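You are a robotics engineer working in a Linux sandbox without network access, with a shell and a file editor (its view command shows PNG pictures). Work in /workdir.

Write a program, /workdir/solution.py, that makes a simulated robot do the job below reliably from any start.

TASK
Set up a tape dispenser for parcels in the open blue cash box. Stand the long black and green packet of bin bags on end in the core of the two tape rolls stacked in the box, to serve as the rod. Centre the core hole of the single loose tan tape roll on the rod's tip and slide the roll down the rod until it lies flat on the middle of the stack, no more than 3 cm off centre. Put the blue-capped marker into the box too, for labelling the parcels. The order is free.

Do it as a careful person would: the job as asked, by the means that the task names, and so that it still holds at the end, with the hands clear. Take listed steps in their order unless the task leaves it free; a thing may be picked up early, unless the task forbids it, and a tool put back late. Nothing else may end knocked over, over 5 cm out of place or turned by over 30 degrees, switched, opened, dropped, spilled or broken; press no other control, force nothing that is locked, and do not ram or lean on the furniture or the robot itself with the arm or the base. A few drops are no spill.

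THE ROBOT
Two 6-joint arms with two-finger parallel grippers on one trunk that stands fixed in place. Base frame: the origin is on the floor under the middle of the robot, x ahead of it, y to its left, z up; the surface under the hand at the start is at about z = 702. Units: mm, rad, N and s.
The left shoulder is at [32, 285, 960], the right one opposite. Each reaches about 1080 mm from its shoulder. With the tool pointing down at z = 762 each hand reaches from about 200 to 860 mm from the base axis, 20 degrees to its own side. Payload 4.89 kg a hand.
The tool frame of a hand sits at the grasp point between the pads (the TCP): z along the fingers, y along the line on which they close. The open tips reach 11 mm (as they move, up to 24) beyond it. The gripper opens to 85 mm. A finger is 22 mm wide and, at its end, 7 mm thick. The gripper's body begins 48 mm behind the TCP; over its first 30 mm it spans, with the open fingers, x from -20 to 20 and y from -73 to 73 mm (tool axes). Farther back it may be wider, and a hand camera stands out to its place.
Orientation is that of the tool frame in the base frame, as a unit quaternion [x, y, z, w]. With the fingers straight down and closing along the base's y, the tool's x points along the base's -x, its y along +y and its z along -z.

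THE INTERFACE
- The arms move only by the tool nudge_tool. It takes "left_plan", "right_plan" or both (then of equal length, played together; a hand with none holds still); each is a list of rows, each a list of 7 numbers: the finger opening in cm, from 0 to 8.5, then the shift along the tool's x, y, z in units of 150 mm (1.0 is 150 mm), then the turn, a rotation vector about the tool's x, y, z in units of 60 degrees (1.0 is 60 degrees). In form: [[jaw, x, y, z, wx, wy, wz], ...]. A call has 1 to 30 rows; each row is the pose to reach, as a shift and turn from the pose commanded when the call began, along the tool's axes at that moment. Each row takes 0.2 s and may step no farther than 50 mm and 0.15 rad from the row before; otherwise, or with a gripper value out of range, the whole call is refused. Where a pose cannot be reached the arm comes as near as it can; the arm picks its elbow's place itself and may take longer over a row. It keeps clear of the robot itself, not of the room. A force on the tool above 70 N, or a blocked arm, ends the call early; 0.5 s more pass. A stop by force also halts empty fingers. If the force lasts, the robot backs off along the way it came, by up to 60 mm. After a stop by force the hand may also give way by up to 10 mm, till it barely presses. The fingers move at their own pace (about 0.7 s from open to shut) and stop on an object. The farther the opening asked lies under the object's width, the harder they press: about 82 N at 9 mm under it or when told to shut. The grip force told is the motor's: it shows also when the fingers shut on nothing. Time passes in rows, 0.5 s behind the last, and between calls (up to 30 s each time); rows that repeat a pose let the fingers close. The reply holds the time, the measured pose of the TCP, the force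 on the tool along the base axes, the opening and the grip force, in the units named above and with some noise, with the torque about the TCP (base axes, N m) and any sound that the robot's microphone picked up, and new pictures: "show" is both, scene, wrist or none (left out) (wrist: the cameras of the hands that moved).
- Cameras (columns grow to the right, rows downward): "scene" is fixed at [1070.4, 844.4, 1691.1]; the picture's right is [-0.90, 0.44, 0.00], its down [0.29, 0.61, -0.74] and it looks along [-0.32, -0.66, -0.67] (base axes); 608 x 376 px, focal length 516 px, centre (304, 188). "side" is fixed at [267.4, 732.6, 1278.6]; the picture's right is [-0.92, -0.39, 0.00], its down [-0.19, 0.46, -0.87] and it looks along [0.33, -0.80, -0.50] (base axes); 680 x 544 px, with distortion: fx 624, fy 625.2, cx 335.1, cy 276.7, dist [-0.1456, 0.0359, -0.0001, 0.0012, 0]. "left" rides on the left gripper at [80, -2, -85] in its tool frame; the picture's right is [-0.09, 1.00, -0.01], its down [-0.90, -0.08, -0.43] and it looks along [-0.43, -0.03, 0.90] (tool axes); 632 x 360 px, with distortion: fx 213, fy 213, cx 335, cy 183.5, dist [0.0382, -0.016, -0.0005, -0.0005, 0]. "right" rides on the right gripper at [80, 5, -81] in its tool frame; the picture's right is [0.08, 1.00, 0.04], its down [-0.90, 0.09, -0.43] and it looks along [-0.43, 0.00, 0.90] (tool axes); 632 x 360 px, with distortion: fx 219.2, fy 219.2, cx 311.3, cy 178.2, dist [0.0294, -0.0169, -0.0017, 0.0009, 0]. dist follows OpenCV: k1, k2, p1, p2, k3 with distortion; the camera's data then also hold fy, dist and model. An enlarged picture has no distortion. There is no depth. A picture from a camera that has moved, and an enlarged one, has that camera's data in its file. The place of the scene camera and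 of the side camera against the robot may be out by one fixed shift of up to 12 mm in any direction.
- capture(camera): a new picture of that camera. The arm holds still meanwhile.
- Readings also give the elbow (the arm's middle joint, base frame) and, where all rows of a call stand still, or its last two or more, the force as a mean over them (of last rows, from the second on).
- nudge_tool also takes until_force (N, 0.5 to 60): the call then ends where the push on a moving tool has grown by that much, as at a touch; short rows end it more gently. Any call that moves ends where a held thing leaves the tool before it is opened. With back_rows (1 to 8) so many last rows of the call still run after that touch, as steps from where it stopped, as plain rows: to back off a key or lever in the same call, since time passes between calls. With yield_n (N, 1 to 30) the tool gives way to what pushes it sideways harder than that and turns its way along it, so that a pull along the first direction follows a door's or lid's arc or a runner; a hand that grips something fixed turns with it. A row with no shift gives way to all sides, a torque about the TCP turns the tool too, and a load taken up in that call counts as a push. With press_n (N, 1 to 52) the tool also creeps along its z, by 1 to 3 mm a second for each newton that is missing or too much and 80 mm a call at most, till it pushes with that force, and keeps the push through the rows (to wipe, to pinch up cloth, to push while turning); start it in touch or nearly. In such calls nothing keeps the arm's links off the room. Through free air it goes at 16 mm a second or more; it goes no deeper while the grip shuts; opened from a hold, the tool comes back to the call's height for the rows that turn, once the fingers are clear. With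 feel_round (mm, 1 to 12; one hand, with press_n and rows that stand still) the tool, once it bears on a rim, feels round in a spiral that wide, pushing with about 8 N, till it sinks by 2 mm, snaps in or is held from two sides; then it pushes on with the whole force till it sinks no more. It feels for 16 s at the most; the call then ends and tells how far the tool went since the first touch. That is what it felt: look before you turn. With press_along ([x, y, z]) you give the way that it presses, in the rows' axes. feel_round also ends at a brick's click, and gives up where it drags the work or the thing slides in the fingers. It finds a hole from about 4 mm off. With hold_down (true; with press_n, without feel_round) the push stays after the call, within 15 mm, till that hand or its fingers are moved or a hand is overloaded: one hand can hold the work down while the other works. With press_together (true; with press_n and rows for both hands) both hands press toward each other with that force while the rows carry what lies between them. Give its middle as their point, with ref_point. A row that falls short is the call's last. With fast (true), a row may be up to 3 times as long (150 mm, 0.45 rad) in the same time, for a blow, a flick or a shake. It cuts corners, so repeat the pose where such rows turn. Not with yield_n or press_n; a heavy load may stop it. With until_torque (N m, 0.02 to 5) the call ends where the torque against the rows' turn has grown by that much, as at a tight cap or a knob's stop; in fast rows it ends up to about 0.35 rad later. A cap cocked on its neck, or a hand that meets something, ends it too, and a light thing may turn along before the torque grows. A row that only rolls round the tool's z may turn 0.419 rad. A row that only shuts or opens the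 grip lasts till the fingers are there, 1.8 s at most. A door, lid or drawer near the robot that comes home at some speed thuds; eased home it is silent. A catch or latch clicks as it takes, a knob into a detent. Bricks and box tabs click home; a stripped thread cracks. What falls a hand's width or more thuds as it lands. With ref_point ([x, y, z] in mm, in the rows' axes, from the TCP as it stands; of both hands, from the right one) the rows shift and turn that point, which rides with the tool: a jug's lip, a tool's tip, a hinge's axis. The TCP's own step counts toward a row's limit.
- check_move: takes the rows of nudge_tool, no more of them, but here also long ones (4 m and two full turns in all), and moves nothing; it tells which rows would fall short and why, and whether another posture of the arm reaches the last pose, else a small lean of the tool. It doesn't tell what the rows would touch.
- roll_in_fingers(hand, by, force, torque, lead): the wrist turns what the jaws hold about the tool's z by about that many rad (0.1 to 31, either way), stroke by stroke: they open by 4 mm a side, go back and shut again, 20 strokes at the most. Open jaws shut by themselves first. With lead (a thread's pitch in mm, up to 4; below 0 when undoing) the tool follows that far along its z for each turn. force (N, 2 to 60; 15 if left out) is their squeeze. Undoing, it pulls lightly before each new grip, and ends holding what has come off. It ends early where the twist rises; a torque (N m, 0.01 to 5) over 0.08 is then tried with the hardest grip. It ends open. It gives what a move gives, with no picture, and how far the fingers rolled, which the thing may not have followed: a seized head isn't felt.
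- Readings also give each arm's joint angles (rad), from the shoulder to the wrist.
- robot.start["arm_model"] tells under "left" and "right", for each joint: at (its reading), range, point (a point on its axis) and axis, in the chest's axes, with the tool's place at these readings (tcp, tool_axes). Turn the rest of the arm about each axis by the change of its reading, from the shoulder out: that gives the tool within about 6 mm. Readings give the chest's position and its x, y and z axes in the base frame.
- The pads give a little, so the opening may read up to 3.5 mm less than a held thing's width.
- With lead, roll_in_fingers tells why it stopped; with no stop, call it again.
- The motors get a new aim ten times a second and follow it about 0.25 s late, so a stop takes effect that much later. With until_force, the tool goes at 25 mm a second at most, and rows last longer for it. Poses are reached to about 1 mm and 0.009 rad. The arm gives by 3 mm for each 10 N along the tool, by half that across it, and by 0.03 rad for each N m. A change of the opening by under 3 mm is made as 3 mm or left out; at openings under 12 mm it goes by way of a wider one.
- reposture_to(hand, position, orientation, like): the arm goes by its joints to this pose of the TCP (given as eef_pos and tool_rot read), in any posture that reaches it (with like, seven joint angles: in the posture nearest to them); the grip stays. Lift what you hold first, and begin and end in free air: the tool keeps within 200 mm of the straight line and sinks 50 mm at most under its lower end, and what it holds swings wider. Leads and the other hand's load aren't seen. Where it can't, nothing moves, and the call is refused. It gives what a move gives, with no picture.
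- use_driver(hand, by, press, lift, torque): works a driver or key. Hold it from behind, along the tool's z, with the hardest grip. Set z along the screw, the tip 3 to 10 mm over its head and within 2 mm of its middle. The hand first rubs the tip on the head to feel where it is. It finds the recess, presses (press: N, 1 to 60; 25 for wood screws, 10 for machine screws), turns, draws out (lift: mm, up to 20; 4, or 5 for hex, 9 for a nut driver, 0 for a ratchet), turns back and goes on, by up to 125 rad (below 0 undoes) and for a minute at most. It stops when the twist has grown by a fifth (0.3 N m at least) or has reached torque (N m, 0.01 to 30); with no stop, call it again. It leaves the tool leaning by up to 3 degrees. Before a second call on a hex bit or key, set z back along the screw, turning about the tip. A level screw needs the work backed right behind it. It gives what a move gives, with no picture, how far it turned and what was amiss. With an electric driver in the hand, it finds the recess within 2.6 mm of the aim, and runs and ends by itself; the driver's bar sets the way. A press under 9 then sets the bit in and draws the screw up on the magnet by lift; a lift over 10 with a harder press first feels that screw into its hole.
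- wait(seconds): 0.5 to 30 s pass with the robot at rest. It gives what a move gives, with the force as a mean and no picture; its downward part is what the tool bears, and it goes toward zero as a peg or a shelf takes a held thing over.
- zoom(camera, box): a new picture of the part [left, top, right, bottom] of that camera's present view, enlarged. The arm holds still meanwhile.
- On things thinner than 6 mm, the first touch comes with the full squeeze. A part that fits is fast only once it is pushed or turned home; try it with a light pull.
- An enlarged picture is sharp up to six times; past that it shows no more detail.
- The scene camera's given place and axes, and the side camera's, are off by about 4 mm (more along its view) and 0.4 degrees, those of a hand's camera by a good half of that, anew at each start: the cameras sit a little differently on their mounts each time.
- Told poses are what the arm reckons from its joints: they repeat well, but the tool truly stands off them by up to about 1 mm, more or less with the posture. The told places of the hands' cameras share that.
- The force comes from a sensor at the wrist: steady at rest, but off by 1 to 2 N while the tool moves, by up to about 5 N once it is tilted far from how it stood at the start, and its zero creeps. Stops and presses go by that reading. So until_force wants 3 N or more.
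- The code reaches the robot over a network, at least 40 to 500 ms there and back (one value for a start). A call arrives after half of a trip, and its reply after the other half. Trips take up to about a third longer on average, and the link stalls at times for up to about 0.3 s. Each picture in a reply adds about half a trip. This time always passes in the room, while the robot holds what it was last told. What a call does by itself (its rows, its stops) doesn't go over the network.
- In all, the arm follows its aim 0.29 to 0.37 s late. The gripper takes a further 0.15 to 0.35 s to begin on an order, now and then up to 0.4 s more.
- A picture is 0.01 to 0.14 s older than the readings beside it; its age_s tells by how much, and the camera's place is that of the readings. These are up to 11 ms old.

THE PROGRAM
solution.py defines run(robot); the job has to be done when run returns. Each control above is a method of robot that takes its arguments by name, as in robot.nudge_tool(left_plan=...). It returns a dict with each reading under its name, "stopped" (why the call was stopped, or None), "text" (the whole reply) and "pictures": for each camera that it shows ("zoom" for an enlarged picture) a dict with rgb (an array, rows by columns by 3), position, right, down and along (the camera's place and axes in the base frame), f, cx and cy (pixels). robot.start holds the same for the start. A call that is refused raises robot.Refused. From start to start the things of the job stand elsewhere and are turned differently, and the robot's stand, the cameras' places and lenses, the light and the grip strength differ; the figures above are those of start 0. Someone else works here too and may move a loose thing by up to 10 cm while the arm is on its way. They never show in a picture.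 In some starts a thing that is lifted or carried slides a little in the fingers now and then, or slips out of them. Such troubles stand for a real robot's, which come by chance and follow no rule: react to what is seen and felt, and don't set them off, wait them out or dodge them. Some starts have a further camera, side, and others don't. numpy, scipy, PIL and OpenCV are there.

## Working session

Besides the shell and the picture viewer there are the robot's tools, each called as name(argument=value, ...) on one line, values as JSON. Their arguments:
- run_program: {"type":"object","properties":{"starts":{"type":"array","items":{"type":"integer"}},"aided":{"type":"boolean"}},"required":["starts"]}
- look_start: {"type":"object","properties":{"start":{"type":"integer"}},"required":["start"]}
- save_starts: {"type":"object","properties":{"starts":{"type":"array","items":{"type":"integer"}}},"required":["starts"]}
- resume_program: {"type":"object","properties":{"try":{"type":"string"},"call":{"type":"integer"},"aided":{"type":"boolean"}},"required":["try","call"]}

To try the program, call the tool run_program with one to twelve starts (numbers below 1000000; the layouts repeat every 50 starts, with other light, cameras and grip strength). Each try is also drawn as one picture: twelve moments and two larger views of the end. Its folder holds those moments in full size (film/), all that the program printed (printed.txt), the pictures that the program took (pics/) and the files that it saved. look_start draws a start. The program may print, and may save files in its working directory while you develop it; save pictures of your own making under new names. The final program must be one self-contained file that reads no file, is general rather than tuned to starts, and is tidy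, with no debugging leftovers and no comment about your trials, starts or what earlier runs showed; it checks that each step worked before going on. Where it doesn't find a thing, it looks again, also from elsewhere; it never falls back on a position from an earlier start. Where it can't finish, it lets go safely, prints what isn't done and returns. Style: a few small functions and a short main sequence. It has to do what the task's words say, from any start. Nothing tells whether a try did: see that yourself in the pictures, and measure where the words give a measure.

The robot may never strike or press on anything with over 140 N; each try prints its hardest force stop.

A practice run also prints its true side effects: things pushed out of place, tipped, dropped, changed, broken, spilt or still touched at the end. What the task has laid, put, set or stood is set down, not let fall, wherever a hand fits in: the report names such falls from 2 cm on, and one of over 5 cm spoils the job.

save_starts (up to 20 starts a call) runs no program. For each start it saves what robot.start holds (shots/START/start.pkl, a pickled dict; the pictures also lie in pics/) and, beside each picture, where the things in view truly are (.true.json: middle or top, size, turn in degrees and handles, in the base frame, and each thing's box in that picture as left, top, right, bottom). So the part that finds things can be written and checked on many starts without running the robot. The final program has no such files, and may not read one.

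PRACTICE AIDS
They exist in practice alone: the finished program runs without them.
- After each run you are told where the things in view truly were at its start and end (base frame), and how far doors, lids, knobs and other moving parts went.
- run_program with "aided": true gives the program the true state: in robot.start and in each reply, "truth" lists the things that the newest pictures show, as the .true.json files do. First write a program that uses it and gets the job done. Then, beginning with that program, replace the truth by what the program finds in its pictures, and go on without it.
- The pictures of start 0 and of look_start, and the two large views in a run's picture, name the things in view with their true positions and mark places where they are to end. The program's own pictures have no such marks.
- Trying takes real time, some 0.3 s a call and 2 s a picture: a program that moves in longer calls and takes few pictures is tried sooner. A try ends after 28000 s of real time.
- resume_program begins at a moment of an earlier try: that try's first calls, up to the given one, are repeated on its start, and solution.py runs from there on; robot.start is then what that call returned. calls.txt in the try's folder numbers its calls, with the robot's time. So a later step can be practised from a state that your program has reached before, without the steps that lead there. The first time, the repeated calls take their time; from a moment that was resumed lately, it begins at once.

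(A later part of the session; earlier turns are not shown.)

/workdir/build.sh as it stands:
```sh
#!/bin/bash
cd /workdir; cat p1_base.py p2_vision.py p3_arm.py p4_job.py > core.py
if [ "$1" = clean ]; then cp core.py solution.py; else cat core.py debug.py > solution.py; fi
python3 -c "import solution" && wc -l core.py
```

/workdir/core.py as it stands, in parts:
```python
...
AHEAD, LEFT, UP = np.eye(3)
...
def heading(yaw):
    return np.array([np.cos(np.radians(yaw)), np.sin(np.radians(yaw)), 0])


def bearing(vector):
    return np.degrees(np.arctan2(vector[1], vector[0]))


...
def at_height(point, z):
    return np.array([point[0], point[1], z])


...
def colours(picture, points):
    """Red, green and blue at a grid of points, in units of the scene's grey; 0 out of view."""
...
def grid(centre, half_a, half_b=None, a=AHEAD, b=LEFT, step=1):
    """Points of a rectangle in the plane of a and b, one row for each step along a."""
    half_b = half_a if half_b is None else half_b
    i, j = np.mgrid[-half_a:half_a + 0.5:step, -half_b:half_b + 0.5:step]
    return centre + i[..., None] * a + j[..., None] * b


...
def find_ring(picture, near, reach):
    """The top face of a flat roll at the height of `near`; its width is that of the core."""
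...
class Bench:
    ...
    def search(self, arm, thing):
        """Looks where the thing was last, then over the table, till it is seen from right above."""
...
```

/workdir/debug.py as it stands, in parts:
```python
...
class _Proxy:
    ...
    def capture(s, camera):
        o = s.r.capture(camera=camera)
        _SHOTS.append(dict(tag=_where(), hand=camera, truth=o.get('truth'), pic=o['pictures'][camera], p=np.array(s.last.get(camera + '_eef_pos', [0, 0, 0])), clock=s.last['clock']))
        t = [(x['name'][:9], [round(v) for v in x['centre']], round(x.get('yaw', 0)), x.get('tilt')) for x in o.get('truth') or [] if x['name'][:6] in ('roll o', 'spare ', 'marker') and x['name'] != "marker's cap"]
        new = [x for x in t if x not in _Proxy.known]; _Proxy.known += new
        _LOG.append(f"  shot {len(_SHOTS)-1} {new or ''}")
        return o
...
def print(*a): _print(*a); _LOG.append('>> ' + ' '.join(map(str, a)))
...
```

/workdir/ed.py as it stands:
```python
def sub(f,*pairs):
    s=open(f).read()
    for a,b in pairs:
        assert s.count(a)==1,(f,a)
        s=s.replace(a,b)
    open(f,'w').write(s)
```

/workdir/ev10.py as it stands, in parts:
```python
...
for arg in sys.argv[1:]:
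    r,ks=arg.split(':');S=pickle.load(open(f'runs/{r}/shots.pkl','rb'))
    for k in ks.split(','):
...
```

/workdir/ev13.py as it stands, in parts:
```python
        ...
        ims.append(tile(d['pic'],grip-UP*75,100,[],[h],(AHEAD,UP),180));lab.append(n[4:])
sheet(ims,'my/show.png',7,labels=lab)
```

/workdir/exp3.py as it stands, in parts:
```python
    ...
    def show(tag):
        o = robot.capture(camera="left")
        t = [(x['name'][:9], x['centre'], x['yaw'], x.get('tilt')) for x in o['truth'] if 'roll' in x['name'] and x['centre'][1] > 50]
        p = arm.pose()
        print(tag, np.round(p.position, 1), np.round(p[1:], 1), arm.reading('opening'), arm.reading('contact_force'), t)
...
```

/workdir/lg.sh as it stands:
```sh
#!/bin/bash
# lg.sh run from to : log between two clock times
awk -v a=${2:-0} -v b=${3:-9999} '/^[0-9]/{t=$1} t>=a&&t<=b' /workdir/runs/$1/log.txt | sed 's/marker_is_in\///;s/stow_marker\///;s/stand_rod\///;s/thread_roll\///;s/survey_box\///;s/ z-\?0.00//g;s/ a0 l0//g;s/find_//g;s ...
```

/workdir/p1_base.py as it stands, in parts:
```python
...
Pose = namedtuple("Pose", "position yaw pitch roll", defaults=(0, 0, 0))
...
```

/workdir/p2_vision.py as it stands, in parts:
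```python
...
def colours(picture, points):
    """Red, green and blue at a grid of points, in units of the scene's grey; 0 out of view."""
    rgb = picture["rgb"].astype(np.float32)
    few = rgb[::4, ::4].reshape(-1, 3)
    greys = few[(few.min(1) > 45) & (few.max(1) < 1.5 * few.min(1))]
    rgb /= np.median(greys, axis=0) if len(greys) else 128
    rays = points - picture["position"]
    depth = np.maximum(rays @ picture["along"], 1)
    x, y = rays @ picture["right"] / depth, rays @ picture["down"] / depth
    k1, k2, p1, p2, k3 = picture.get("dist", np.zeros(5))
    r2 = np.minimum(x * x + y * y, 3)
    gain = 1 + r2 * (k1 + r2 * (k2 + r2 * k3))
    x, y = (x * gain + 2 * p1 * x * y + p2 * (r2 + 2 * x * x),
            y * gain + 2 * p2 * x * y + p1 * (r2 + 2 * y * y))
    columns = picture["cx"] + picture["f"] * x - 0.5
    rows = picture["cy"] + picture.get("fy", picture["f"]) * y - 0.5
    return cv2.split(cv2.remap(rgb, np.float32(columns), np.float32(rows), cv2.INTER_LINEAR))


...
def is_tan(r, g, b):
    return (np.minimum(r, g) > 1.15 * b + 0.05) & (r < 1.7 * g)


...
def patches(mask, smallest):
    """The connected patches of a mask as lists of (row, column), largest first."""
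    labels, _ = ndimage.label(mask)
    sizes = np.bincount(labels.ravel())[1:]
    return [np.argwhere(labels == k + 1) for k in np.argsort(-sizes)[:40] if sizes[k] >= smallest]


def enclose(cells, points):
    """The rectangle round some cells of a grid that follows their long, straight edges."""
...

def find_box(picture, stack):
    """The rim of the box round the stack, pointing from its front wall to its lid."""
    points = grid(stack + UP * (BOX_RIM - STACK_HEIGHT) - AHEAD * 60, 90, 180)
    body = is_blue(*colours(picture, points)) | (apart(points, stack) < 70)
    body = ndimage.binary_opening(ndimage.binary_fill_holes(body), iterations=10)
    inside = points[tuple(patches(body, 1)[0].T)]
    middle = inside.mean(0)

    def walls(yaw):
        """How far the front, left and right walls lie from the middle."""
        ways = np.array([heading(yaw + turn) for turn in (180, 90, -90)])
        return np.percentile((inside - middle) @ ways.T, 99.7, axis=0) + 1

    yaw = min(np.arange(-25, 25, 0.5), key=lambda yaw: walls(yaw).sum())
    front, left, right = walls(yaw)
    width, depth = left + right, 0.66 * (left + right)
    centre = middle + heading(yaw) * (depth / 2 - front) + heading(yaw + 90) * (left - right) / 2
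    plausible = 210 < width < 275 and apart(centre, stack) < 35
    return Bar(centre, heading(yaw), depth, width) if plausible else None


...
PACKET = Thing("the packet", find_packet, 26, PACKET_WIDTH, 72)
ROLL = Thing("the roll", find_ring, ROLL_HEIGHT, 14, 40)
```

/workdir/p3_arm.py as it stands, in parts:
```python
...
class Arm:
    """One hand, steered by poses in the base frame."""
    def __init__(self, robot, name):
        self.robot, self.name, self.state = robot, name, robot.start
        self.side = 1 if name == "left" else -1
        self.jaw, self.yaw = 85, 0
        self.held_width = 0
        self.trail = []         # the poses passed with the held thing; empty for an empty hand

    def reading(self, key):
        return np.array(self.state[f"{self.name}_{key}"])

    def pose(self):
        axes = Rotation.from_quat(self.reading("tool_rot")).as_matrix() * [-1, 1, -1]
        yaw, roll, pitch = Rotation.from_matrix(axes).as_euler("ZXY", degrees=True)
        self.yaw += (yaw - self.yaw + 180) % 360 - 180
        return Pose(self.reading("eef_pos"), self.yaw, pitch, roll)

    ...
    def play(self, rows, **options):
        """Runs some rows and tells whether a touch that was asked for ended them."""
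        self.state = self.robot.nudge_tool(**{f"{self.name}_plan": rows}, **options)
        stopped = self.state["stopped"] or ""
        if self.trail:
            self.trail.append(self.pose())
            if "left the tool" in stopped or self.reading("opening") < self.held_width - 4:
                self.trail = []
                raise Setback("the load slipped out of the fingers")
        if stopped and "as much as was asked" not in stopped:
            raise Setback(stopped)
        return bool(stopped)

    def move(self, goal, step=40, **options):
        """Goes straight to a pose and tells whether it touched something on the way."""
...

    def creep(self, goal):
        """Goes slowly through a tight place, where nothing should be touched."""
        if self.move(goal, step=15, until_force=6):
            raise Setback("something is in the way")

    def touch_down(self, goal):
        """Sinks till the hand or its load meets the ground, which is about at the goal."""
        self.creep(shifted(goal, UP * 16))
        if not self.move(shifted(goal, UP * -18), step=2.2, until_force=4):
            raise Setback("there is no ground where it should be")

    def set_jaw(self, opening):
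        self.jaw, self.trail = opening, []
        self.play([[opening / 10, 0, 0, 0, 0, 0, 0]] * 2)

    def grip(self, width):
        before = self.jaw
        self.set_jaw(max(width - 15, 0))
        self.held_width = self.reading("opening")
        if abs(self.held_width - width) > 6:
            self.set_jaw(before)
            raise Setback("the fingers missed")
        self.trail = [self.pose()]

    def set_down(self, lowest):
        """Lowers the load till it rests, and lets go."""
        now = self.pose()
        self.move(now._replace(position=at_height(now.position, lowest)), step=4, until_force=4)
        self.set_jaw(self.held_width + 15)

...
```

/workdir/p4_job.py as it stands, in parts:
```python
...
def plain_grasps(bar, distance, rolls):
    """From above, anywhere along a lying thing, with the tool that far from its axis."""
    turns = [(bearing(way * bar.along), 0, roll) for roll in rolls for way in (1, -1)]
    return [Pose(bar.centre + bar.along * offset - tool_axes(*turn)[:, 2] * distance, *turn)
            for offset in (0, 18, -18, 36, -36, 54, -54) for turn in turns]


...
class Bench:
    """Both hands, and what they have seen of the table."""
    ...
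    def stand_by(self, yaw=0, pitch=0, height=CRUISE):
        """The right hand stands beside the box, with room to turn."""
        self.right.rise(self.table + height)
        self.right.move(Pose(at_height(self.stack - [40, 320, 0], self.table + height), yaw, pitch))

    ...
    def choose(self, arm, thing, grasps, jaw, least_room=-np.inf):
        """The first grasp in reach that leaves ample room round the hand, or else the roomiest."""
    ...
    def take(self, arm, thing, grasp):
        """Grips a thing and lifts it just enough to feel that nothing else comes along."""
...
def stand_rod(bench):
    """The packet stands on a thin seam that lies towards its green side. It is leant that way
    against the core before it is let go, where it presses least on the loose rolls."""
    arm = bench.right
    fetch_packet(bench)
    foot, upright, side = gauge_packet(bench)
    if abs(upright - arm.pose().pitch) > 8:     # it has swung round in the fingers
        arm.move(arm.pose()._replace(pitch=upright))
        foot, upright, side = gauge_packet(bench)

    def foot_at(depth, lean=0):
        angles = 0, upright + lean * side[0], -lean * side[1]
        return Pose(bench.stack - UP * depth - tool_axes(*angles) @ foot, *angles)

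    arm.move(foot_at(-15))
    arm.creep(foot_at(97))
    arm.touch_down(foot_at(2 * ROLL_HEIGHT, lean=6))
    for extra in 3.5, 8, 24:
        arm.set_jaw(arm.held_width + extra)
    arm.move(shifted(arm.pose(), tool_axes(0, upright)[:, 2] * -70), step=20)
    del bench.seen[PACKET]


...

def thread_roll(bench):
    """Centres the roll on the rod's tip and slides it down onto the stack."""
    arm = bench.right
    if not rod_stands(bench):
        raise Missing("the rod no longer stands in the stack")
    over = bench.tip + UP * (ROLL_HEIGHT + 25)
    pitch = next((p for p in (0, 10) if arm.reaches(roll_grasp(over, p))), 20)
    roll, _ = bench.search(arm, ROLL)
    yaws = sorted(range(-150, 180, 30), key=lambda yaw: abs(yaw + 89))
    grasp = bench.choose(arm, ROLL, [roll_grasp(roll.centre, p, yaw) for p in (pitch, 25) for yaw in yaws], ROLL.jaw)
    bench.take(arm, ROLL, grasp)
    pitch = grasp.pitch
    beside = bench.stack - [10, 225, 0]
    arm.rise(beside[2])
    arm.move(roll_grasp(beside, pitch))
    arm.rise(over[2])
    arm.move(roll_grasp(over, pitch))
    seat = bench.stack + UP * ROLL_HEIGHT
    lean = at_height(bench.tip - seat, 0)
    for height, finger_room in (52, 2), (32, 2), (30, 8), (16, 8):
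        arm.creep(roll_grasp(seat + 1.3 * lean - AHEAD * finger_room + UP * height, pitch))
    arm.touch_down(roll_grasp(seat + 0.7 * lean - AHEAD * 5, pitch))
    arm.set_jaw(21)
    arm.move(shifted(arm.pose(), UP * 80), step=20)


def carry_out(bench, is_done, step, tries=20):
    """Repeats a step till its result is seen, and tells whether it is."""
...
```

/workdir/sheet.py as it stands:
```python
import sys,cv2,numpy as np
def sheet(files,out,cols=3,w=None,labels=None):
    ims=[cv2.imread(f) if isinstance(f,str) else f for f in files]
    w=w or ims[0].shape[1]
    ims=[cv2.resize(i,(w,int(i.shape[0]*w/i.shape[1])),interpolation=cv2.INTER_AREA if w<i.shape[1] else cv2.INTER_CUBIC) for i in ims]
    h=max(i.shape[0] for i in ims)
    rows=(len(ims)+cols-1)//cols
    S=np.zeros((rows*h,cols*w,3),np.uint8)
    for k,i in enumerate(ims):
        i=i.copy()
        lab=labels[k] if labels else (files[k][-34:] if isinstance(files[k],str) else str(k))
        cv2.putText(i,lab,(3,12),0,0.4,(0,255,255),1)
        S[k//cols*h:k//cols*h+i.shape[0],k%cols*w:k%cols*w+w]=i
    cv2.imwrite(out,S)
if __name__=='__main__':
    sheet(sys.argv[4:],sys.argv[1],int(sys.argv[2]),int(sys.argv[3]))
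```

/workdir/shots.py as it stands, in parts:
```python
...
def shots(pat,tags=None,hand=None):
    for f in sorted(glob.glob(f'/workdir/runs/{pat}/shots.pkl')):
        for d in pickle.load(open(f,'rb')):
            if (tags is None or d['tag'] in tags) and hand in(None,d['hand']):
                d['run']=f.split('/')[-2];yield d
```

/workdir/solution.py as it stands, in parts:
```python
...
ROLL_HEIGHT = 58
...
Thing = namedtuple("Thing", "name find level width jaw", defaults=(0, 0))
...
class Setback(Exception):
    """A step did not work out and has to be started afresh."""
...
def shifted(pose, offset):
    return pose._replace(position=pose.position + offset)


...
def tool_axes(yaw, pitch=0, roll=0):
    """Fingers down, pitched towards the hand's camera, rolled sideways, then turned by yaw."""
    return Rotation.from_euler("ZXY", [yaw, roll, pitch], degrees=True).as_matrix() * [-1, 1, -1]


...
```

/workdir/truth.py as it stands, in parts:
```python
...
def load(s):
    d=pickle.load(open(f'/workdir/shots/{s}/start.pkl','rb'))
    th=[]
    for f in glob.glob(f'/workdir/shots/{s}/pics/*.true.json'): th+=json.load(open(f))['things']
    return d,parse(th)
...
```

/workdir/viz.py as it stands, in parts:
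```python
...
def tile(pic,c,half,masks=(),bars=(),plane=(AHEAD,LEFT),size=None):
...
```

```bash
cd /workdir && cat viz.py | head -40; cat > ev14.py <<'E'
import pickle,glob,sys,numpy as np
from core import *
out=[]
for f in sorted(glob.glob('runs/02[5-9]_start*/shots.pkl')):
    S=pickle.load(open(f,'rb'))
    d=next((d for d in S if d['hand']=='right' and 'search' in d['tag']),None)
    if not d: continue
    t=[t for t in d['truth'] if t['name'].startswith('spare') and t['centre'][1]<50]
    if not t: continue
    c=np.array(t[0]['centre'])+UP*29
    ring=find_ring(d['pic'],c,30)
    if not ring: continue
    pts=np.array([[ring.centre+heading(a)*44.5 for a in range(0,360,10)]])
    tan=np.median(np.array(colours(d['pic'],pts)).reshape(3,-1),axis=1)
    g=np.array(colours(d['pic'],grid(np.array([790,-100,700.]),25,150,step=5))).reshape(3,-1)
    g=g[:,g[0]>1.8*g[2]]
    y=np.median(g,axis=1)
    out.append((f[5:16],tan[0],tan[1]/tan[0],tan[2]/tan[0],y[0],y[1]/y[0],y[2]/y[0]))
for o in out: print(o[0],'tan %.2f %.2f %.2f | table %.2f %.2f %.2f'%o[1:])
E
python3 ev14.py
```

```text
from core import *
from sheet import sheet
def tile(pic,c,half,masks=(),bars=(),plane=(AHEAD,LEFT),size=None):
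    pts=grid(np.array(c,float),half,None,*plane);rgb=colours(pic,pts)
    im=np.uint8(np.clip(np.dstack(rgb[::-1])*0.55,0,1)**0.8*255).copy()
    k=(size or im.shape[0])/im.shape[0]
    im=cv2.resize(im,None,fx=k,fy=k)
    for m in masks:
        cs,_=cv2.findContours(cv2.resize(np.uint8(m(*rgb)),im.shape[:2],interpolation=cv2.INTER_NEAREST),cv2.RETR_LIST,cv2.CHAIN_APPROX_NONE);cv2.drawContours(im,cs,-1,(255,0,255),1)
    for b in bars:
        if b is None:continue
        f=lambda P:np.int32(np.stack([(P-pts[0,0])@plane[1],(P-pts[0,0])@plane[0]],-1)*k+k/2)
        if b.length==0: cv2.circle(im,tuple(f(b.centre).tolist()),int(b.width/2*k),(0,0,255),1);continue
        ac=np.cross(np.cross(*plane),b.along);w=50 if b.length!=MARKER_LENGTH else 14
        cv2.polylines(im,[f(np.array([b.centre+i*b.along*b.length/2+j*ac*w/2 for i,j in[(1,1),(1,-1),(-1,-1),(-1,1)]]))],True,(0,0,255),1)
    return im
025_start26 tan 1.08 0.88 0.55 | table 1.11 0.76 0.15
025_start35 tan 1.19 0.90 0.49 | table 1.04 0.76 0.47
025_start36 tan 1.15 0.89 0.53 | table 0.08 0.75 0.28
025_start37 tan 1.46 0.88 0.54 | table 1.18 0.71 0.33
025_start38 tan 1.32 0.84 0.51 | table 1.06 0.79 0.37
025_start39 tan 1.22 0.83 0.38 | table 0.27 0.71 0.32
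025_start53 tan 1.22 0.87 0.42 | table 1.28 0.80 0.18
025_start55 tan 1.17 0.84 0.51 | table 1.36 0.70 0.38
026_start50 tan 1.19 0.86 0.45 | table 1.26 0.68 0.32
026_start51 tan 1.24 0.88 0.52 | table 1.08 0.72 0.37
026_start52 tan 1.28 0.87 0.43 | table 1.10 0.68 0.48
026_start54 tan 1.34 0.87 0.41 | table 1.11 0.78 0.21
026_start56 tan 1.31 0.87 0.48 | table 1.07 0.71 0.42
026_start57 tan 1.25 0.86 0.53 | table 1.08 0.77 0.44
026_start58 tan 1.17 0.87 0.45 | table 1.24 0.71 0.53
026_start60 tan 1.11 0.89 0.52 | table 1.19 0.69 0.24
026_start61 tan 1.08 0.89 0.60 | table 1.15 0.80 0.29
026_start62 tan 1.01 0.89 0.53 | table 1.08 0.82 0.32
026_start63 tan 1.21 0.88 0.54 | table 0.16 0.96 0.47
026_start64 tan 1.09 0.82 0.42 | table 1.26 0.76 0.33
027_start52 tan 1.28 0.87 0.43 | table 1.10 0.68 0.47
027_start57 tan 1.25 0.85 0.52 | table 1.08 0.77 0.45
027_start60 tan 1.11 0.89 0.52 | table 1.18 0.69 0.23
027_start63 tan 1.21 0.88 0.54 | table 0.15 0.92 0.40
027_start65 tan 1.07 0.92 0.57 | table 1.33 0.68 0.48
027_start66 tan 1.38 0.85 0.43 | table 1.31 0.69 0.38
027_start67 tan 1.21 0.86 0.50 | table 1.29 0.70 0.35
027_start68 tan 1.32 0.85 0.41 | table 0.48 0.79 0.14
028_start69 tan 1.17 0.85 0.45 | table 0.18 0.93 0.38
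028_start70 tan 1.17 0.84 0.43 | table 1.06 0.74 0.28
028_start71 tan 1.06 0.89 0.61 | table 0.90 0.73 0.34
028_start72 tan 1.29 0.86 0.50 | table 0.20 0.83 0.40
028_start73 tan 1.23 0.88 0.52 | table 1.46 0.65 0.35
028_start74 tan 1.25 0.84 0.40 | table 1.20 0.72 0.17
028_start75 tan 1.28 0.88 0.39 | table 1.05 0.75 0.36
028_start76 tan 1.24 0.86 0.41 | table 0.83 0.74 0.35
028_start77 tan 1.25 0.87 0.47 | table 0.15 0.74 0.38
028_start78 tan 1.21 0.86 0.44 | table 0.89 0.84 0.29
029_start59 tan 1.33 0.84 0.49 | table 0.23 0.76 0.23
029_start79 tan 1.23 0.86 0.47 | table 1.03 0.83 0.20
029_start80 tan 1.25 0.85 0.48 | table 1.23 0.67 0.48
029_start81 tan 1.15 0.90 0.41 | table 1.24 0.64 0.29
029_start82 tan 1.15 0.85 0.46 | table 1.07 0.81 0.31
029_start83 tan 1.12 0.87 0.41 | table 0.52 0.89 0.39
029_start84 tan 1.18 0.83 0.51 | table 1.14 0.81 0.30
029_start85 tan 1.16 0.89 0.49 | table 1.03 0.80 0.43
029_start86 tan 1.19 0.85 0.46 | table 0.11 0.93 0.24
029_start87 tan 1.22 0.89 0.58 | table 1.05 0.75 0.43
029_start88 tan 1.18 0.87 0.42 | table 0.23 1.19 0.32
029_start89 tan 1.25 0.84 0.40 | table 0.31 0.78 0.42
```

```bash
cd /workdir && cp core.py core_029.py && python3 - <<'E'
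from ed import sub
sub('p2_vision.py',('''def find_box(picture, stack):''','''def find_tipped(picture, near, reach):
    """A roll that stands on its edge, pointing the way that it would roll."""
    points = grid(near, reach + 50)
    r, g, b = (cv2.blur(plane, (5, 5)) for plane in colours(picture, points))
    tape = is_tan(r, g, b) & (g > 0.79 * r) & (b > 0.3 * r) & (b < 0.72 * r)
    rolls = [enclose(cells, points) for cells in patches(ndimage.binary_opening(tape, iterations=9), 3500)]
    return next((roll for roll in rolls if 50 < roll.width < 76 < roll.length < 125), None)


def find_box(picture, stack):'''))
E
./build.sh; cat > ev15.py <<'E'
import pickle,glob,sys
from viz import *
ims=[];lab=[]
def m(r,g,b):
    r,g,b=(cv2.blur(p,(5,5)) for p in (r,g,b))
    return ndimage.binary_opening(is_tan(r, g, b) & (g > 0.79 * r) & (b > 0.3 * r) & (b < 0.72 * r),iterations=9)
for f in sorted(glob.glob('runs/0*_start*/shots.pkl')):
    L=f.replace('shots.pkl','log.txt')
    import re
    if not re.search(r"'spare rol', \[\d+, -\d+, \d+\], -?\d+, (8\d|9\d)\)",open(L).read()): continue
    S=pickle.load(open(f,'rb'))
    for k,d in enumerate(S):
        t=[t for t in d['truth'] or [] if t['name'].startswith('spare') and 80<t['tilt']<100]
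        if not t: continue
        c=np.array(t[0]['centre']); b=find_tipped(d['pic'],c,100)
        print(f[5:16],k,np.round(d['pic']['position']-c),t[0]['yaw'],b and (np.round(b.centre-c,1),round(bearing(b.along)),round(b.length),round(b.width)))
        ims.append(tile(d['pic'],c,110,[m],[b],size=240));lab.append(f[5:16]+' '+str(k))
sheet(ims[:20],'my/show.png',5,labels=lab)
E
python3 ev15.py
```

```text
803 core.py
017_start26 52 [-12.  84. 355.] 17.0 (array([ -2.3, -15.4,   0. ]), -167, 92, 66)
017_start26 53 [-12.  84. 356.] 17.0 (array([ -1.1, -15. ,   0. ]), -166, 91, 67)
017_start26 54 [-91. 375. 356.] 17.0 None
017_start26 55 [-90. 616. 356.] 17.0 (array([-30.5,  98.9,   0. ]), 95, 105, 57)
017_start26 56 [-92. 135. 355.] 17.0 None
017_start26 57 [-253.  374.  356.] 17.0 None
017_start26 58 [-251.  615.  355.] 17.0 None
017_start26 59 [-252.  135.  357.] 17.0 None
017_start26 60 [ 62. 374. 356.] 17.0 None
017_start26 61 [ 62. 612. 356.] 17.0 None
017_start26 62 [ 62. 132. 356.] 17.0 None
029_start81 27 [-79. 284. 353.] -123.0 None
029_start81 28 [-78. 285. 353.] -123.0 None
029_start81 29 [-213. -116.  357.] -123.0 None
029_start81 30 [ -59. -205.  358.] -123.0 (array([ 3.4, 21.4,  0. ]), 61, 99, 67)
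029_start81 31 [ -60. -445.  358.] -123.0 (array([-2.7, 42.3,  0. ]), 68, 124, 63)
029_start81 32 [-60.  35. 358.] -123.0 (array([ 7.8, -1.5,  0. ]), 57, 100, 68)
029_start81 33 [-220. -205.  358.] -123.0 None
029_start81 34 [-220. -445.  358.] -123.0 (array([ 9.7, 22. ,  0. ]), 57, 94, 63)
029_start81 35 [-219.   36.  357.] -123.0 (array([25.2, -9. ,  0. ]), -130, 101, 65)
029_start81 36 [ 107. -209.  358.] -123.0 (array([-11.1,  28.1,   0. ]), 99, 91, 51)
029_start81 37 [ 107. -448.  358.] -123.0 None
029_start81 38 [106.  32. 357.] -123.0 (array([-8.8, -2.4,  0. ]), 60, 94, 69)
```

View /workdir/my/show.png

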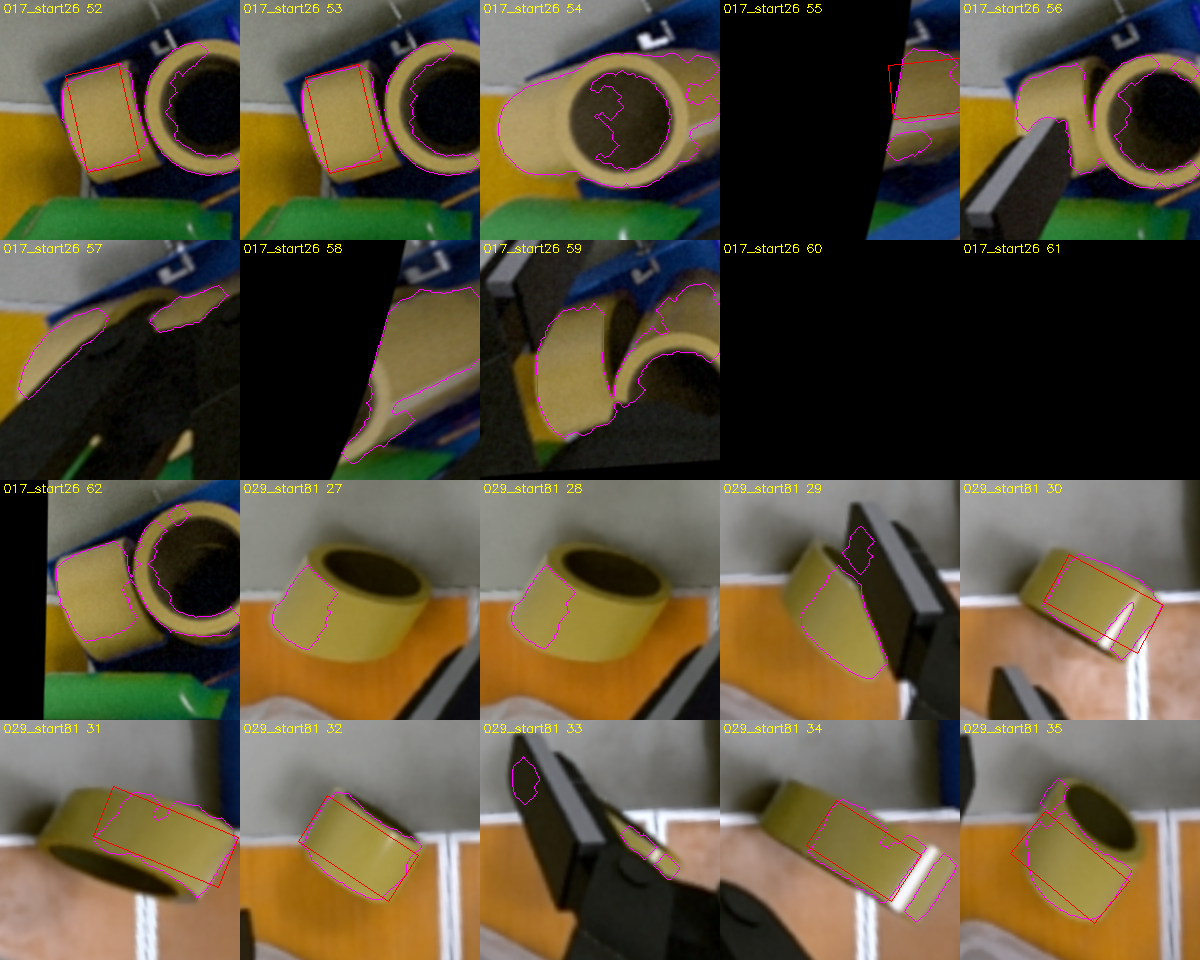

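```bash
cd /workdir && python3 - <<'E'
from ed import sub
sub('p2_vision.py',('(g > 0.79 * r) & (b > 0.3 * r) & (b < 0.72 * r)','(g > 0.79 * r) & (g + b / 2 > 0.98 * r) & (b < 0.72 * r)'),
('''    rolls = [enclose(cells, points) for cells in patches(ndimage.binary_opening(tape, iterations=9), 3500)]
    return next((roll for roll in rolls if 50 < roll.width < 76 < roll.length < 125), None)''','''    tape = ndimage.binary_opening(tape, iterations=9)
    rolls = [enclose(cells, points) for cells in patches(tape, 3000)]
    return next((roll for roll in rolls if 48 < roll.width < 70 < roll.length < 120), None)'''),
('''ROLL = Thing("the roll", find_ring, ROLL_HEIGHT, 14, 40)''','''ROLL = Thing("the roll", find_ring, ROLL_HEIGHT, 14, 40)
TIPPED_ROLL = Thing("the roll", find_tipped, 80, ROLL_HEIGHT, 85)'''))
sub('p3_arm.py',('''        self.held_width = 0
''',''),
('self.reading("opening") < self.held_width - 4','self.reading("opening") < self.jaw + 6'),
('''        self.held_width = self.reading("opening")
        if abs(self.held_width - width) > 6:''','''        if abs(self.reading("opening") - width) > 6:'''),
('self.set_jaw(self.held_width + 15)','self.set_jaw(self.reading("opening") + 15)'),
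('''    def creep(self, goal):''','''    def withdraw(self):
        """Draws the fingers back along their own length."""
        now = self.pose()
        self.move(shifted(now, tool_axes(*now[1:])[:, 2] * -70), step=20)

    def creep(self, goal):'''))
sub('p4_job.py',('''    for extra in 3.5, 8, 24:
        arm.set_jaw(arm.held_width + extra)
    arm.move(shifted(arm.pose(), tool_axes(0, upright)[:, 2] * -70), step=20)
''','''    for opening in arm.reading("opening") + [3.5, 8, 24]:
        arm.set_jaw(opening)
    arm.withdraw()
'''),
('''def thread_roll(bench):''','''def lay_roll_flat(bench):
    """Takes a roll that stands on its edge by its faces, and tilts it over beside the box."""
    arm = bench.right
    roll, _ = bench.search(arm, TIPPED_ROLL)
    grasp = bench.choose(arm, TIPPED_ROLL, plain_grasps(roll, 15, [0])[:6], TIPPED_ROLL.jaw)
    bench.take(arm, TIPPED_ROLL, grasp)
    bench.stand_by(-90, 0, 170)
    arm.move(shifted(arm.pose(), UP * -70)._replace(roll=65))
    arm.set_down(bench.table + 40)
    arm.withdraw()


def locate_roll(bench):
    try:
        return bench.search(bench.right, ROLL)[0]
    except Missing:
        bench.seen.pop(ROLL, None)
    lay_roll_flat(bench)
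    raise Setback("the roll had to be laid flat first")


def thread_roll(bench):'''),
('''    roll, _ = bench.search(arm, ROLL)
    yaws''','''    roll = locate_roll(bench)
    yaws'''))
E
./build.sh; cat >> solution.py <<'E'
_i = Bench.__init__
def _j(s, r): _i(s, r); s.table = 708.4
Bench.__init__ = _j
carry_out.__defaults__ = (6,)
E
awk '$2>181 && $2<198' runs/029_start81/calls.txt
```

```text
829 core.py
117 182.3 s nudge_tool
118 184.2 s nudge_tool
119 185.8 s nudge_tool
120 190.8 s nudge_tool
121 191.0 s check_move
122 196.8 s nudge_tool
123 197.0 s capture
```

resume_program(try="runs/029_start81", call=120, aided=true)

```text
start 81: the program ran to its end; ended at 583 s after 254 calls; force stops 0; side effects: none; picture: runs/032_start81/film.png
truly, at the start (base frame, mm): roll of bin bags middle [691.0, -184.0, 734.0], turned -33.0 degrees; cash box middle [627.0, 212.0, 735.0], turned -89.0 degrees; spare roll of tape middle [505.0, -195.0, 737.0], turned -33.0 degrees; spare roll of tape middle [636.0, 212.0, 798.0], turned 91.0 degrees; marker pen middle [620.0, 385.0, 715.0], turned -44.0 degrees; cash box's key middle [549.0, 203.0, 739.0], turned to -0.0 degrees (shut 0.0, open 90.0); cash box's lid middle [752.0, 214.0, 837.0], turned to 105.0 degrees (shut 0.0, open 105.0); marker's cap middle [580.0, 423.0, 715.0], turned -44.0 degrees; stapler arm middle [562.0, 516.0, 750.0], turned to -0.0 degrees (shut 0.0, open 9.0); roll of packing tape middle [635.0, 212.0, 740.0], turned 91.0 degrees; stapler middle [563.0, 517.0, 724.0], turned -138.0 degrees
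truly, at the end (base frame, mm): roll of bin bags middle [645.0, 213.0, 803.0], turned -3.0 degrees; cash box middle [627.0, 215.0, 735.0], turned -89.0 degrees; spare roll of tape middle [643.0, 215.0, 856.0], turned 20.0 degrees; spare roll of tape middle [638.0, 214.0, 798.0], turned 91.0 degrees; marker pen middle [633.0, 282.0, 717.0], turned 89.0 degrees; cash box's lid middle [752.0, 217.0, 837.0], turned to 105.0 degrees (shut 0.0, open 105.0); roll of packing tape middle [636.0, 213.0, 740.0], turned 91.0 degrees; cash box's key middle [549.0, 207.0, 739.0], turned to -0.0 degrees (shut 0.0, open 90.0); marker's cap middle [577.0, 282.0, 718.0], turned 89.0 degrees; stapler arm middle [562.0, 516.0, 750.0], turned to -0.0 degrees (shut 0.0, open 9.0); stapler middle [563.0, 517.0, 724.0], turned -138.0 degrees
truly, parts that move: cash box's key turns from 0 (shut) to 90 (open) degrees: -0 at the start, -0 to -0 on the way, -0 at the end; cash box's lid turns from 0 (shut) to 105 (open) degrees: 105 at the start, 105 to 105 on the way, 105 at the end; stapler arm turns from 0 (shut) to 9 (open) degrees: -0 at the start, -0 to -0 on the way, -0 at the end
Setback: the roll had to be laid flat first
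Setback: the load slipped out of the fingers
Setback: the load slipped out of the fingers
Setback: the load slipped out of the fingers
```

```bash
cd /workdir && W=170 ./lg.sh 032_start81 | grep -A60 -m1 lay_roll_flat | grep -B60 -A8 -m1 ">>" | sed 's/locate_roll\/lay_roll_flat//'; grep -B1 -A5 "slipped" runs/032_start81/log.txt | grep -e "left the" -e "spare" | cut -c1-200
```

```text
277.7 r /search/look_down [705,-280,1007] y-0 p20 o85.3 g0 F[0,-1,0] 
  shot 16 
280.8 r /search/look_down [756,-79,1006] y-0 p20 o85.3 g0 F[-1,-1,0] 
  shot 17 
285.6 r /search/look_down [708,-521,1007] y0 p20 o85.3 g0 F[-1,0,0] 
  shot 18 
291.0 r /search/look_down [707,-39,1007] y-0 p20 o85.3 g0 F[0,-2,0] 
  shot 19 
293.3 r /search/look_down [765,-68,1007] y-0 p20 o85.3 g0 F[-1,-1,0] 
  shot 20 
297.2 r /search/look_down [548,-280,1007] y0 p20 o85.3 g0 F[0,-1,0] 
  shot 21 
299.9 r /search/look_down [478,-388,1007] y0 p20 o85.3 g0 F[-1,-1,0] 
  shot 22 
301.9 r /search/look_down [437,-463,1007] y-0 p20 o85.3 g0 F[0,-1,0] 
  shot 23 
304.2 r /search/look_down [547,-520,1008] y0 p20 o85.3 g0 F[-1,-1,0] 
  shot 24 
306.3 r /search/look_down [480,-554,1007] y-0 p20 o85.3 g0 F[-1,-1,0] 
  shot 25 
308.0 r /search/look_down [438,-580,1008] y0 p20 o85.3 g0 F[-1,-1,0] 
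  shot 26 
313.9 r /search/look_down [548,-40,1006] y-0 p20 o85.3 g0 F[0,-1,0] 
  shot 27 
317.0 r /search/look_down [760,-80,1008] y-0 p20 o85.3 g0 F[-1,-1,0] 
  shot 28 
322.9 r /search/look_down [820,-326,1006] y-90 p20 o85.3 g0 F[0,-1,0] 
  shot 29 
328.4 r /search/look_down [757,-74,1006] y-0 p20 o85.3 g0 F[-1,-2,0] 
  shot 30 
335.6 r /take/approach [712,-79,955] y-138 p0 o85.3 g0 F[0,-1,1] 
336.7 r /take/approach [712,-80,954] y-141 p-0 o85.3 g0 F[0,-1,0] 
  shot 31 
338.6 r /take/approach [711,-78,878] y-141 p0 o85.3 g0 F[0,-1,1] 
  shot 32 
340.0 r /take/approach/set_jaw [711,-78,878] y-141 p0 o85.3 g0 F[0,0,0] 
344.0 r /take/creep [713,-80,803] y-141 p0 o85.3 g0 F[0,-1,1] 
  shot 33 
345.9 r /take/grip/set_jaw [712,-79,804] y-141 p-0 o58.1 g22 F[-1,0,3] 
346.9 r /take/creep [712,-80,808] y-141 p-0 o58.1 g22 F[-1,-1,-2] 
351.8 r /stand_by [598,-107,878] y-90 p0 o58.1 g22 F[0,-1,-2] 
355.6 r  [597,-107,808] y-90 p0 r65 o58.1 g22 F[1,-2,-1] 
359.4 r /set_down [597,-107,775] y-90 p0 r65 o58.1 g22 F[1,-1,0] TOUCH
361.0 r /set_down/set_jaw [597,-108,774] y-90 p1 r65 o74.0 g0 F[1,-1,0] 
363.0 r /withdraw [534,-108,804] y-91 p1 r65 o73.7 g0 F[1,-2,1] 
>> Setback: the roll had to be laid flat first
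372.1 r roll_is_on/stand_by [598,-108,994] y-0 p-0 o73.7 g0 F[0,0,0] 
378.0 l roll_is_on/look_down [684,212,1007] y0 p20 o85.3 g0 F[0,-1,0] 
  shot 34 [('spare rol',[616,-85,737],-10,0)] | ring None
379.3 r rod_stands/stand_by [598,-108,993] y0 p0 o73.7 g0 F[-1,0,0] 
380.4 l rod_stands/search/look_down [684,212,1007] y-0 p20 o85.3 g0 F[0,-1,0] 
  shot 35  | ring [637.6,212.1,827.4] w79.4 | tip [650.9,212.6,894.4] | box [624.0,210.1,762.4] a1 l159 w241.2
386.7 l rod_stands/watch [637,446,1041] y-90 p-40 o85.3 g0 F[1,-1,0] 
389.6 r locate_roll/search/look_down [706,-281,1008] y-0 p20 o85.3 g0 F[0,-1,0] 
415.0 r thread_roll/rise [586, -13, 977] y-90 p0 r-0 o0.0 g16 F[0, -1, 0] stopped in row 9 (right hand): the held thing left the tool; the commanded pose is now the
  shot 41 [('spare rol', [638, -13, 737], -6, 0)] | find_ring None
461.2 r thread_roll/rise [586, -14, 902] y-90 p-0 r0 o0.0 g18 F[0, -1, 0] stopped in row 5 (right hand): the held thing left the tool; the commanded pose is now the
  shot 48 [('spare rol', [638, -14, 737], -1, 0)] | find_ring None
507.2 r thread_roll/rise [586, -13, 977] y-90 p-0 r0 o0.0 g16 F[0, -1, 0] stopped in row 9 (right hand): the held thing left the tool; the commanded pose is now the
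  shot 54 [('roll of b', [645, 213, 803], -3, 84), ('spare rol', [635, 11, 737], 14, 0), ('spare rol', [638, 214, 798], 91, 0), ('marker pe', [633, 282, 717], 89, 90), ('roll of p', [636, 213, 740], 9
```

```bash
cd /workdir && cat > ev15.py <<'E'
import pickle,glob,sys
from viz import *
import core,inspect,textwrap
ims=[];lab=[]
src=inspect.getsource(find_tipped).split('\n')
a=next(i for i,l in enumerate(src) if 'blur' in l); b=next(i for i,l in enumerate(src) if 'rolls =' in l)
exec('def m(*c):\n'+'\n'.join(src[a:b]).replace('colours(picture, points)','c')+'\n    return tape')
for r,ks in ('032_start81',(16,17,19,20,28,30,31,32,33,21,22,25)),('017_start26',(52,56,62)):
    S=pickle.load(open(f'runs/{r}/shots.pkl','rb'))
    for k in ks:
        d=S[k]
        t=[t for t in d['truth'] or [] if t['name'].startswith('spare') and 80<t['tilt']<100]
        c=np.array(t[0]['centre'])+UP*30 if t and k not in (21,22,25) else at_height(d['pic']['position'],788)
        b=find_tipped(d['pic'],c,200)
        print(r,k,np.round(d['pic']['position']-c),t and t[0]['yaw'],b and (np.round(b.centre-c,1),round(bearing(b.along)),round(b.length),round(b.width)))
        ims.append(tile(d['pic'],c,110 if k not in (21,22,25) else 220,[m],[b],size=240));lab.append(r+' '+str(k))
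sheet(ims[:20],'my/show.png',5,labels=lab)
E
python3 ev15.py
```

```text
032_start81 16 [ -62. -205.  327.] -123.0 (array([-7.7, -9.7,  0. ]), 59, 117, 60)
032_start81 17 [-10.  -4. 327.] -123.0 (array([-6.8, -9.7,  0. ]), -142, 71, 55)
032_start81 19 [-59.  36. 327.] -123.0 (array([1.7, 2.1, 0. ]), 57, 92, 62)
032_start81 20 [ -2.   7. 327.] -123.0 None
032_start81 28 [ -6.  -4. 328.] -123.0 (array([ -6.9, -10.2,   0. ]), 81, 74, 54)
032_start81 30 [-10.   1. 327.] -123.0 None
032_start81 31 [ 61.  39. 251.] -123.0 (array([ -9.2, -12.4,   0. ]), 132, 73, 50)
032_start81 32 [ 60.  40. 176.] -123.0 (array([0.7, 4.2, 0. ]), 58, 93, 63)
032_start81 33 [ 62.  38. 101.] -123.0 (array([-0.3,  5.6,  0. ]), 55, 94, 67)
032_start81 21 [  0.   0. 328.] -123.0 (array([ -67.8, -113. ,    0. ]), 88, 95, 52)
032_start81 22 [  0.   0. 328.] -123.0 (array([-39.1, -80.2,   0. ]), 96, 96, 66)
032_start81 25 [  0.   0. 328.] -123.0 (array([-39.6, -30.4,   0. ]), 104, 94, 62)
017_start26 52 [-12.  84. 325.] 17.0 (array([ 0.9, -6.1,  0. ]), -167, 92, 60)
017_start26 56 [-92. 135. 325.] 17.0 None
017_start26 62 [ 62. 132. 326.] 17.0 None
```

View /workdir/my/show.png

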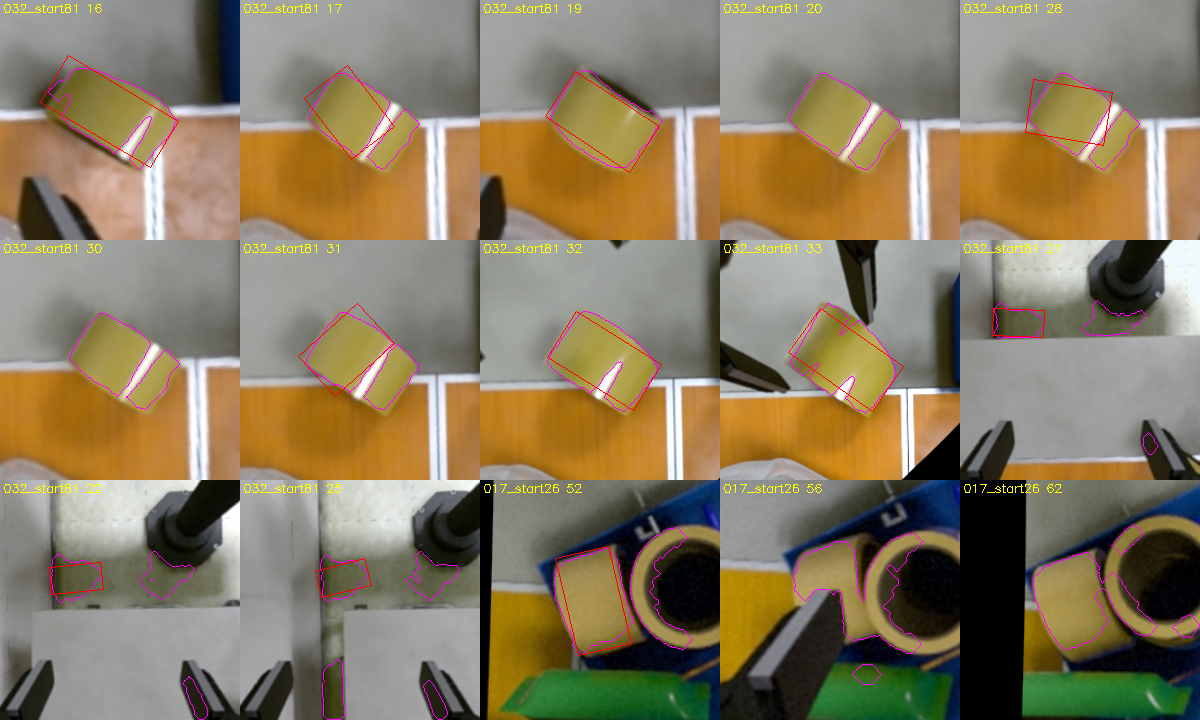

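```bash
cd /workdir && python3 - <<'E'
from ed import sub
sub('p2_vision.py',('''    tape = is_tan(r, g, b) & (g > 0.79 * r) & (g + b / 2 > 0.98 * r) & (b < 0.72 * r)
    tape = ndimage.binary_opening(tape, iterations=9)
''','''    tape = (r > 0.55) & (g > 0.79 * r) & (g < r) & (g + b / 2 > 0.98 * r) & (b < 0.72 * r)
    tape = ndimage.binary_closing(ndimage.binary_opening(tape, iterations=6), iterations=9)
'''))
E
./build.sh; python3 ev15.py
```

```text
829 core.py
032_start81 16 [ -62. -205.  327.] -123.0 (array([-5.9, -6.5,  0. ]), 59, 110, 61)
032_start81 17 [-10.  -4. 327.] -123.0 (array([0.4, 2.3, 0. ]), 58, 92, 59)
032_start81 19 [-59.  36. 327.] -123.0 (array([2.4, 1.6, 0. ]), 56, 92, 60)
032_start81 20 [ -2.   7. 327.] -123.0 (array([1.2, 3.8, 0. ]), 58, 93, 60)
032_start81 28 [ -6.  -4. 328.] -123.0 (array([0.6, 2.8, 0. ]), 58, 92, 60)
032_start81 30 [-10.   1. 327.] -123.0 (array([1.1, 3.2, 0. ]), 58, 94, 59)
032_start81 31 [ 61.  39. 251.] -123.0 (array([1. , 2.8, 0. ]), 60, 95, 62)
032_start81 32 [ 60.  40. 176.] -123.0 (array([0.9, 4.1, 0. ]), 59, 93, 64)
032_start81 33 [ 62.  38. 101.] -123.0 (array([-0.5,  4.2,  0. ]), 51, 96, 68)
032_start81 21 [  0.   0. 328.] -123.0 None
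032_start81 22 [  0.   0. 328.] -123.0 None
032_start81 25 [  0.   0. 328.] -123.0 None
017_start26 52 [-12.  84. 325.] 17.0 None
017_start26 56 [-92. 135. 325.] 17.0 None
017_start26 62 [ 62. 132. 326.] 17.0 None
```

```bash
cd /workdir && cat > exp3.py <<'E'

def run(robot):
    arm = Arm(robot, "right")
    arm.jaw = 35
    def show(tag):
        o = robot.capture(camera="left")
        t = [(x['centre'], x.get('tilt')) for x in o['truth'] if 'roll' in x['name'] and x['centre'][1] > 50]
        p = arm.pose()
        print(tag, np.round(p.position, 1), np.round(p[1:], 1), t)
    arm.touch_down(Pose(np.array([653.2, 186.5, 854]), 0, -59.4, 5.5)); show('touch')
    for opening in arm.reading("opening") + [3.5, 8, 24]:
        arm.set_jaw(opening)
    arm.withdraw()
    robot.wait(seconds=8); show('wait')
E
cat p1_base.py p2_vision.py p3_arm.py exp3.py > solution.py
```

```text
(no output)
```

resume_program(try="runs/029_start82", call=128, aided=true)

```text
start 82: the program ran to its end; ended at 238 s after 9 calls; force stops 0; side effects: none; picture: runs/033_start82/film.png
truly, at the start (base frame, mm): roll of bin bags middle [691.0, -95.0, 728.0], turned 21.0 degrees; cash box middle [654.0, 202.0, 729.0], turned -90.0 degrees; spare roll of tape middle [542.0, -247.0, 731.0], turned -41.0 degrees; spare roll of tape middle [663.0, 202.0, 792.0], turned 90.0 degrees; marker pen middle [650.0, 376.0, 709.0], turned -45.0 degrees; cash box's lid middle [780.0, 203.0, 831.0], turned to 105.0 degrees (shut 0.0, open 105.0); stapler arm middle [577.0, 513.0, 742.0], turned to -0.0 degrees (shut 0.0, open 9.0); marker's cap middle [611.0, 414.0, 709.0], turned -45.0 degrees; stapler middle [578.0, 513.0, 718.0], turned 179.0 degrees; roll of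 packing tape middle [663.0, 202.0, 734.0], turned 90.0 degrees; cash box's key middle [576.0, 195.0, 734.0], turned to -0.0 degrees (shut 0.0, open 90.0)
truly, at the end (base frame, mm): roll of bin bags middle [658.0, 192.0, 797.0], turned -116.0 degrees; cash box middle [654.0, 202.0, 729.0], turned -90.0 degrees; spare roll of tape middle [542.0, -247.0, 731.0], turned -41.0 degrees; spare roll of tape middle [661.0, 198.0, 792.0], turned 90.0 degrees; marker pen middle [659.0, 266.0, 712.0], turned -89.0 degrees; cash box's key middle [576.0, 195.0, 734.0], turned to -0.0 degrees (shut 0.0, open 90.0); roll of packing tape middle [663.0, 202.0, 734.0], turned 90.0 degrees; marker's cap middle [604.0, 266.0, 712.0], turned -89.0 degrees; cash box's lid middle [780.0, 203.0, 831.0], turned to 105.0 degrees (shut 0.0, open 105.0); stapler arm middle [577.0, 513.0, 742.0], turned to -0.0 degrees (shut 0.0, open 9.0); stapler middle [578.0, 513.0, 718.0], turned 179.0 degrees
truly, parts that move: cash box's lid turns from 0 (shut) to 105 (open) degrees: 105 at the start, 105 to 105 on the way, 105 at the end; stapler arm turns from 0 (shut) to 9 (open) degrees: -0 at the start, -0 to -0 on the way, -0 at the end; cash box's key turns from 0 (shut) to 90 (open) degrees: -0 at the start, -0 to -0 on the way, -0 at the end
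touch [653.6 186.3 852.4] [ -0.1 -59.4   5.6] [([662.0, 193.0, 798.0], 85), ([663.0, 201.0, 792.0], 0), ([663.0, 202.0, 734.0], 0)]
wait [592.9 182.9 887.6] [ -0.1 -59.4   5.6] [([658.0, 192.0, 797.0], 83), ([661.0, 198.0, 792.0], 0), ([663.0, 202.0, 734.0], 0)]
```

```bash
cd /workdir && python3 - <<'E'
from ed import sub
sub('p4_job.py',('arm.touch_down(foot_at(2 * ROLL_HEIGHT, lean=6))','arm.touch_down(shifted(foot_at(2 * ROLL_HEIGHT, lean=5.5), side))'))
E
./build.sh; awk 'length>100 {print FILENAME": "FNR": "length}' p1_base.py p2_vision.py p3_arm.py p4_job.py | wc -l
```

```text
829 core.py
16
```

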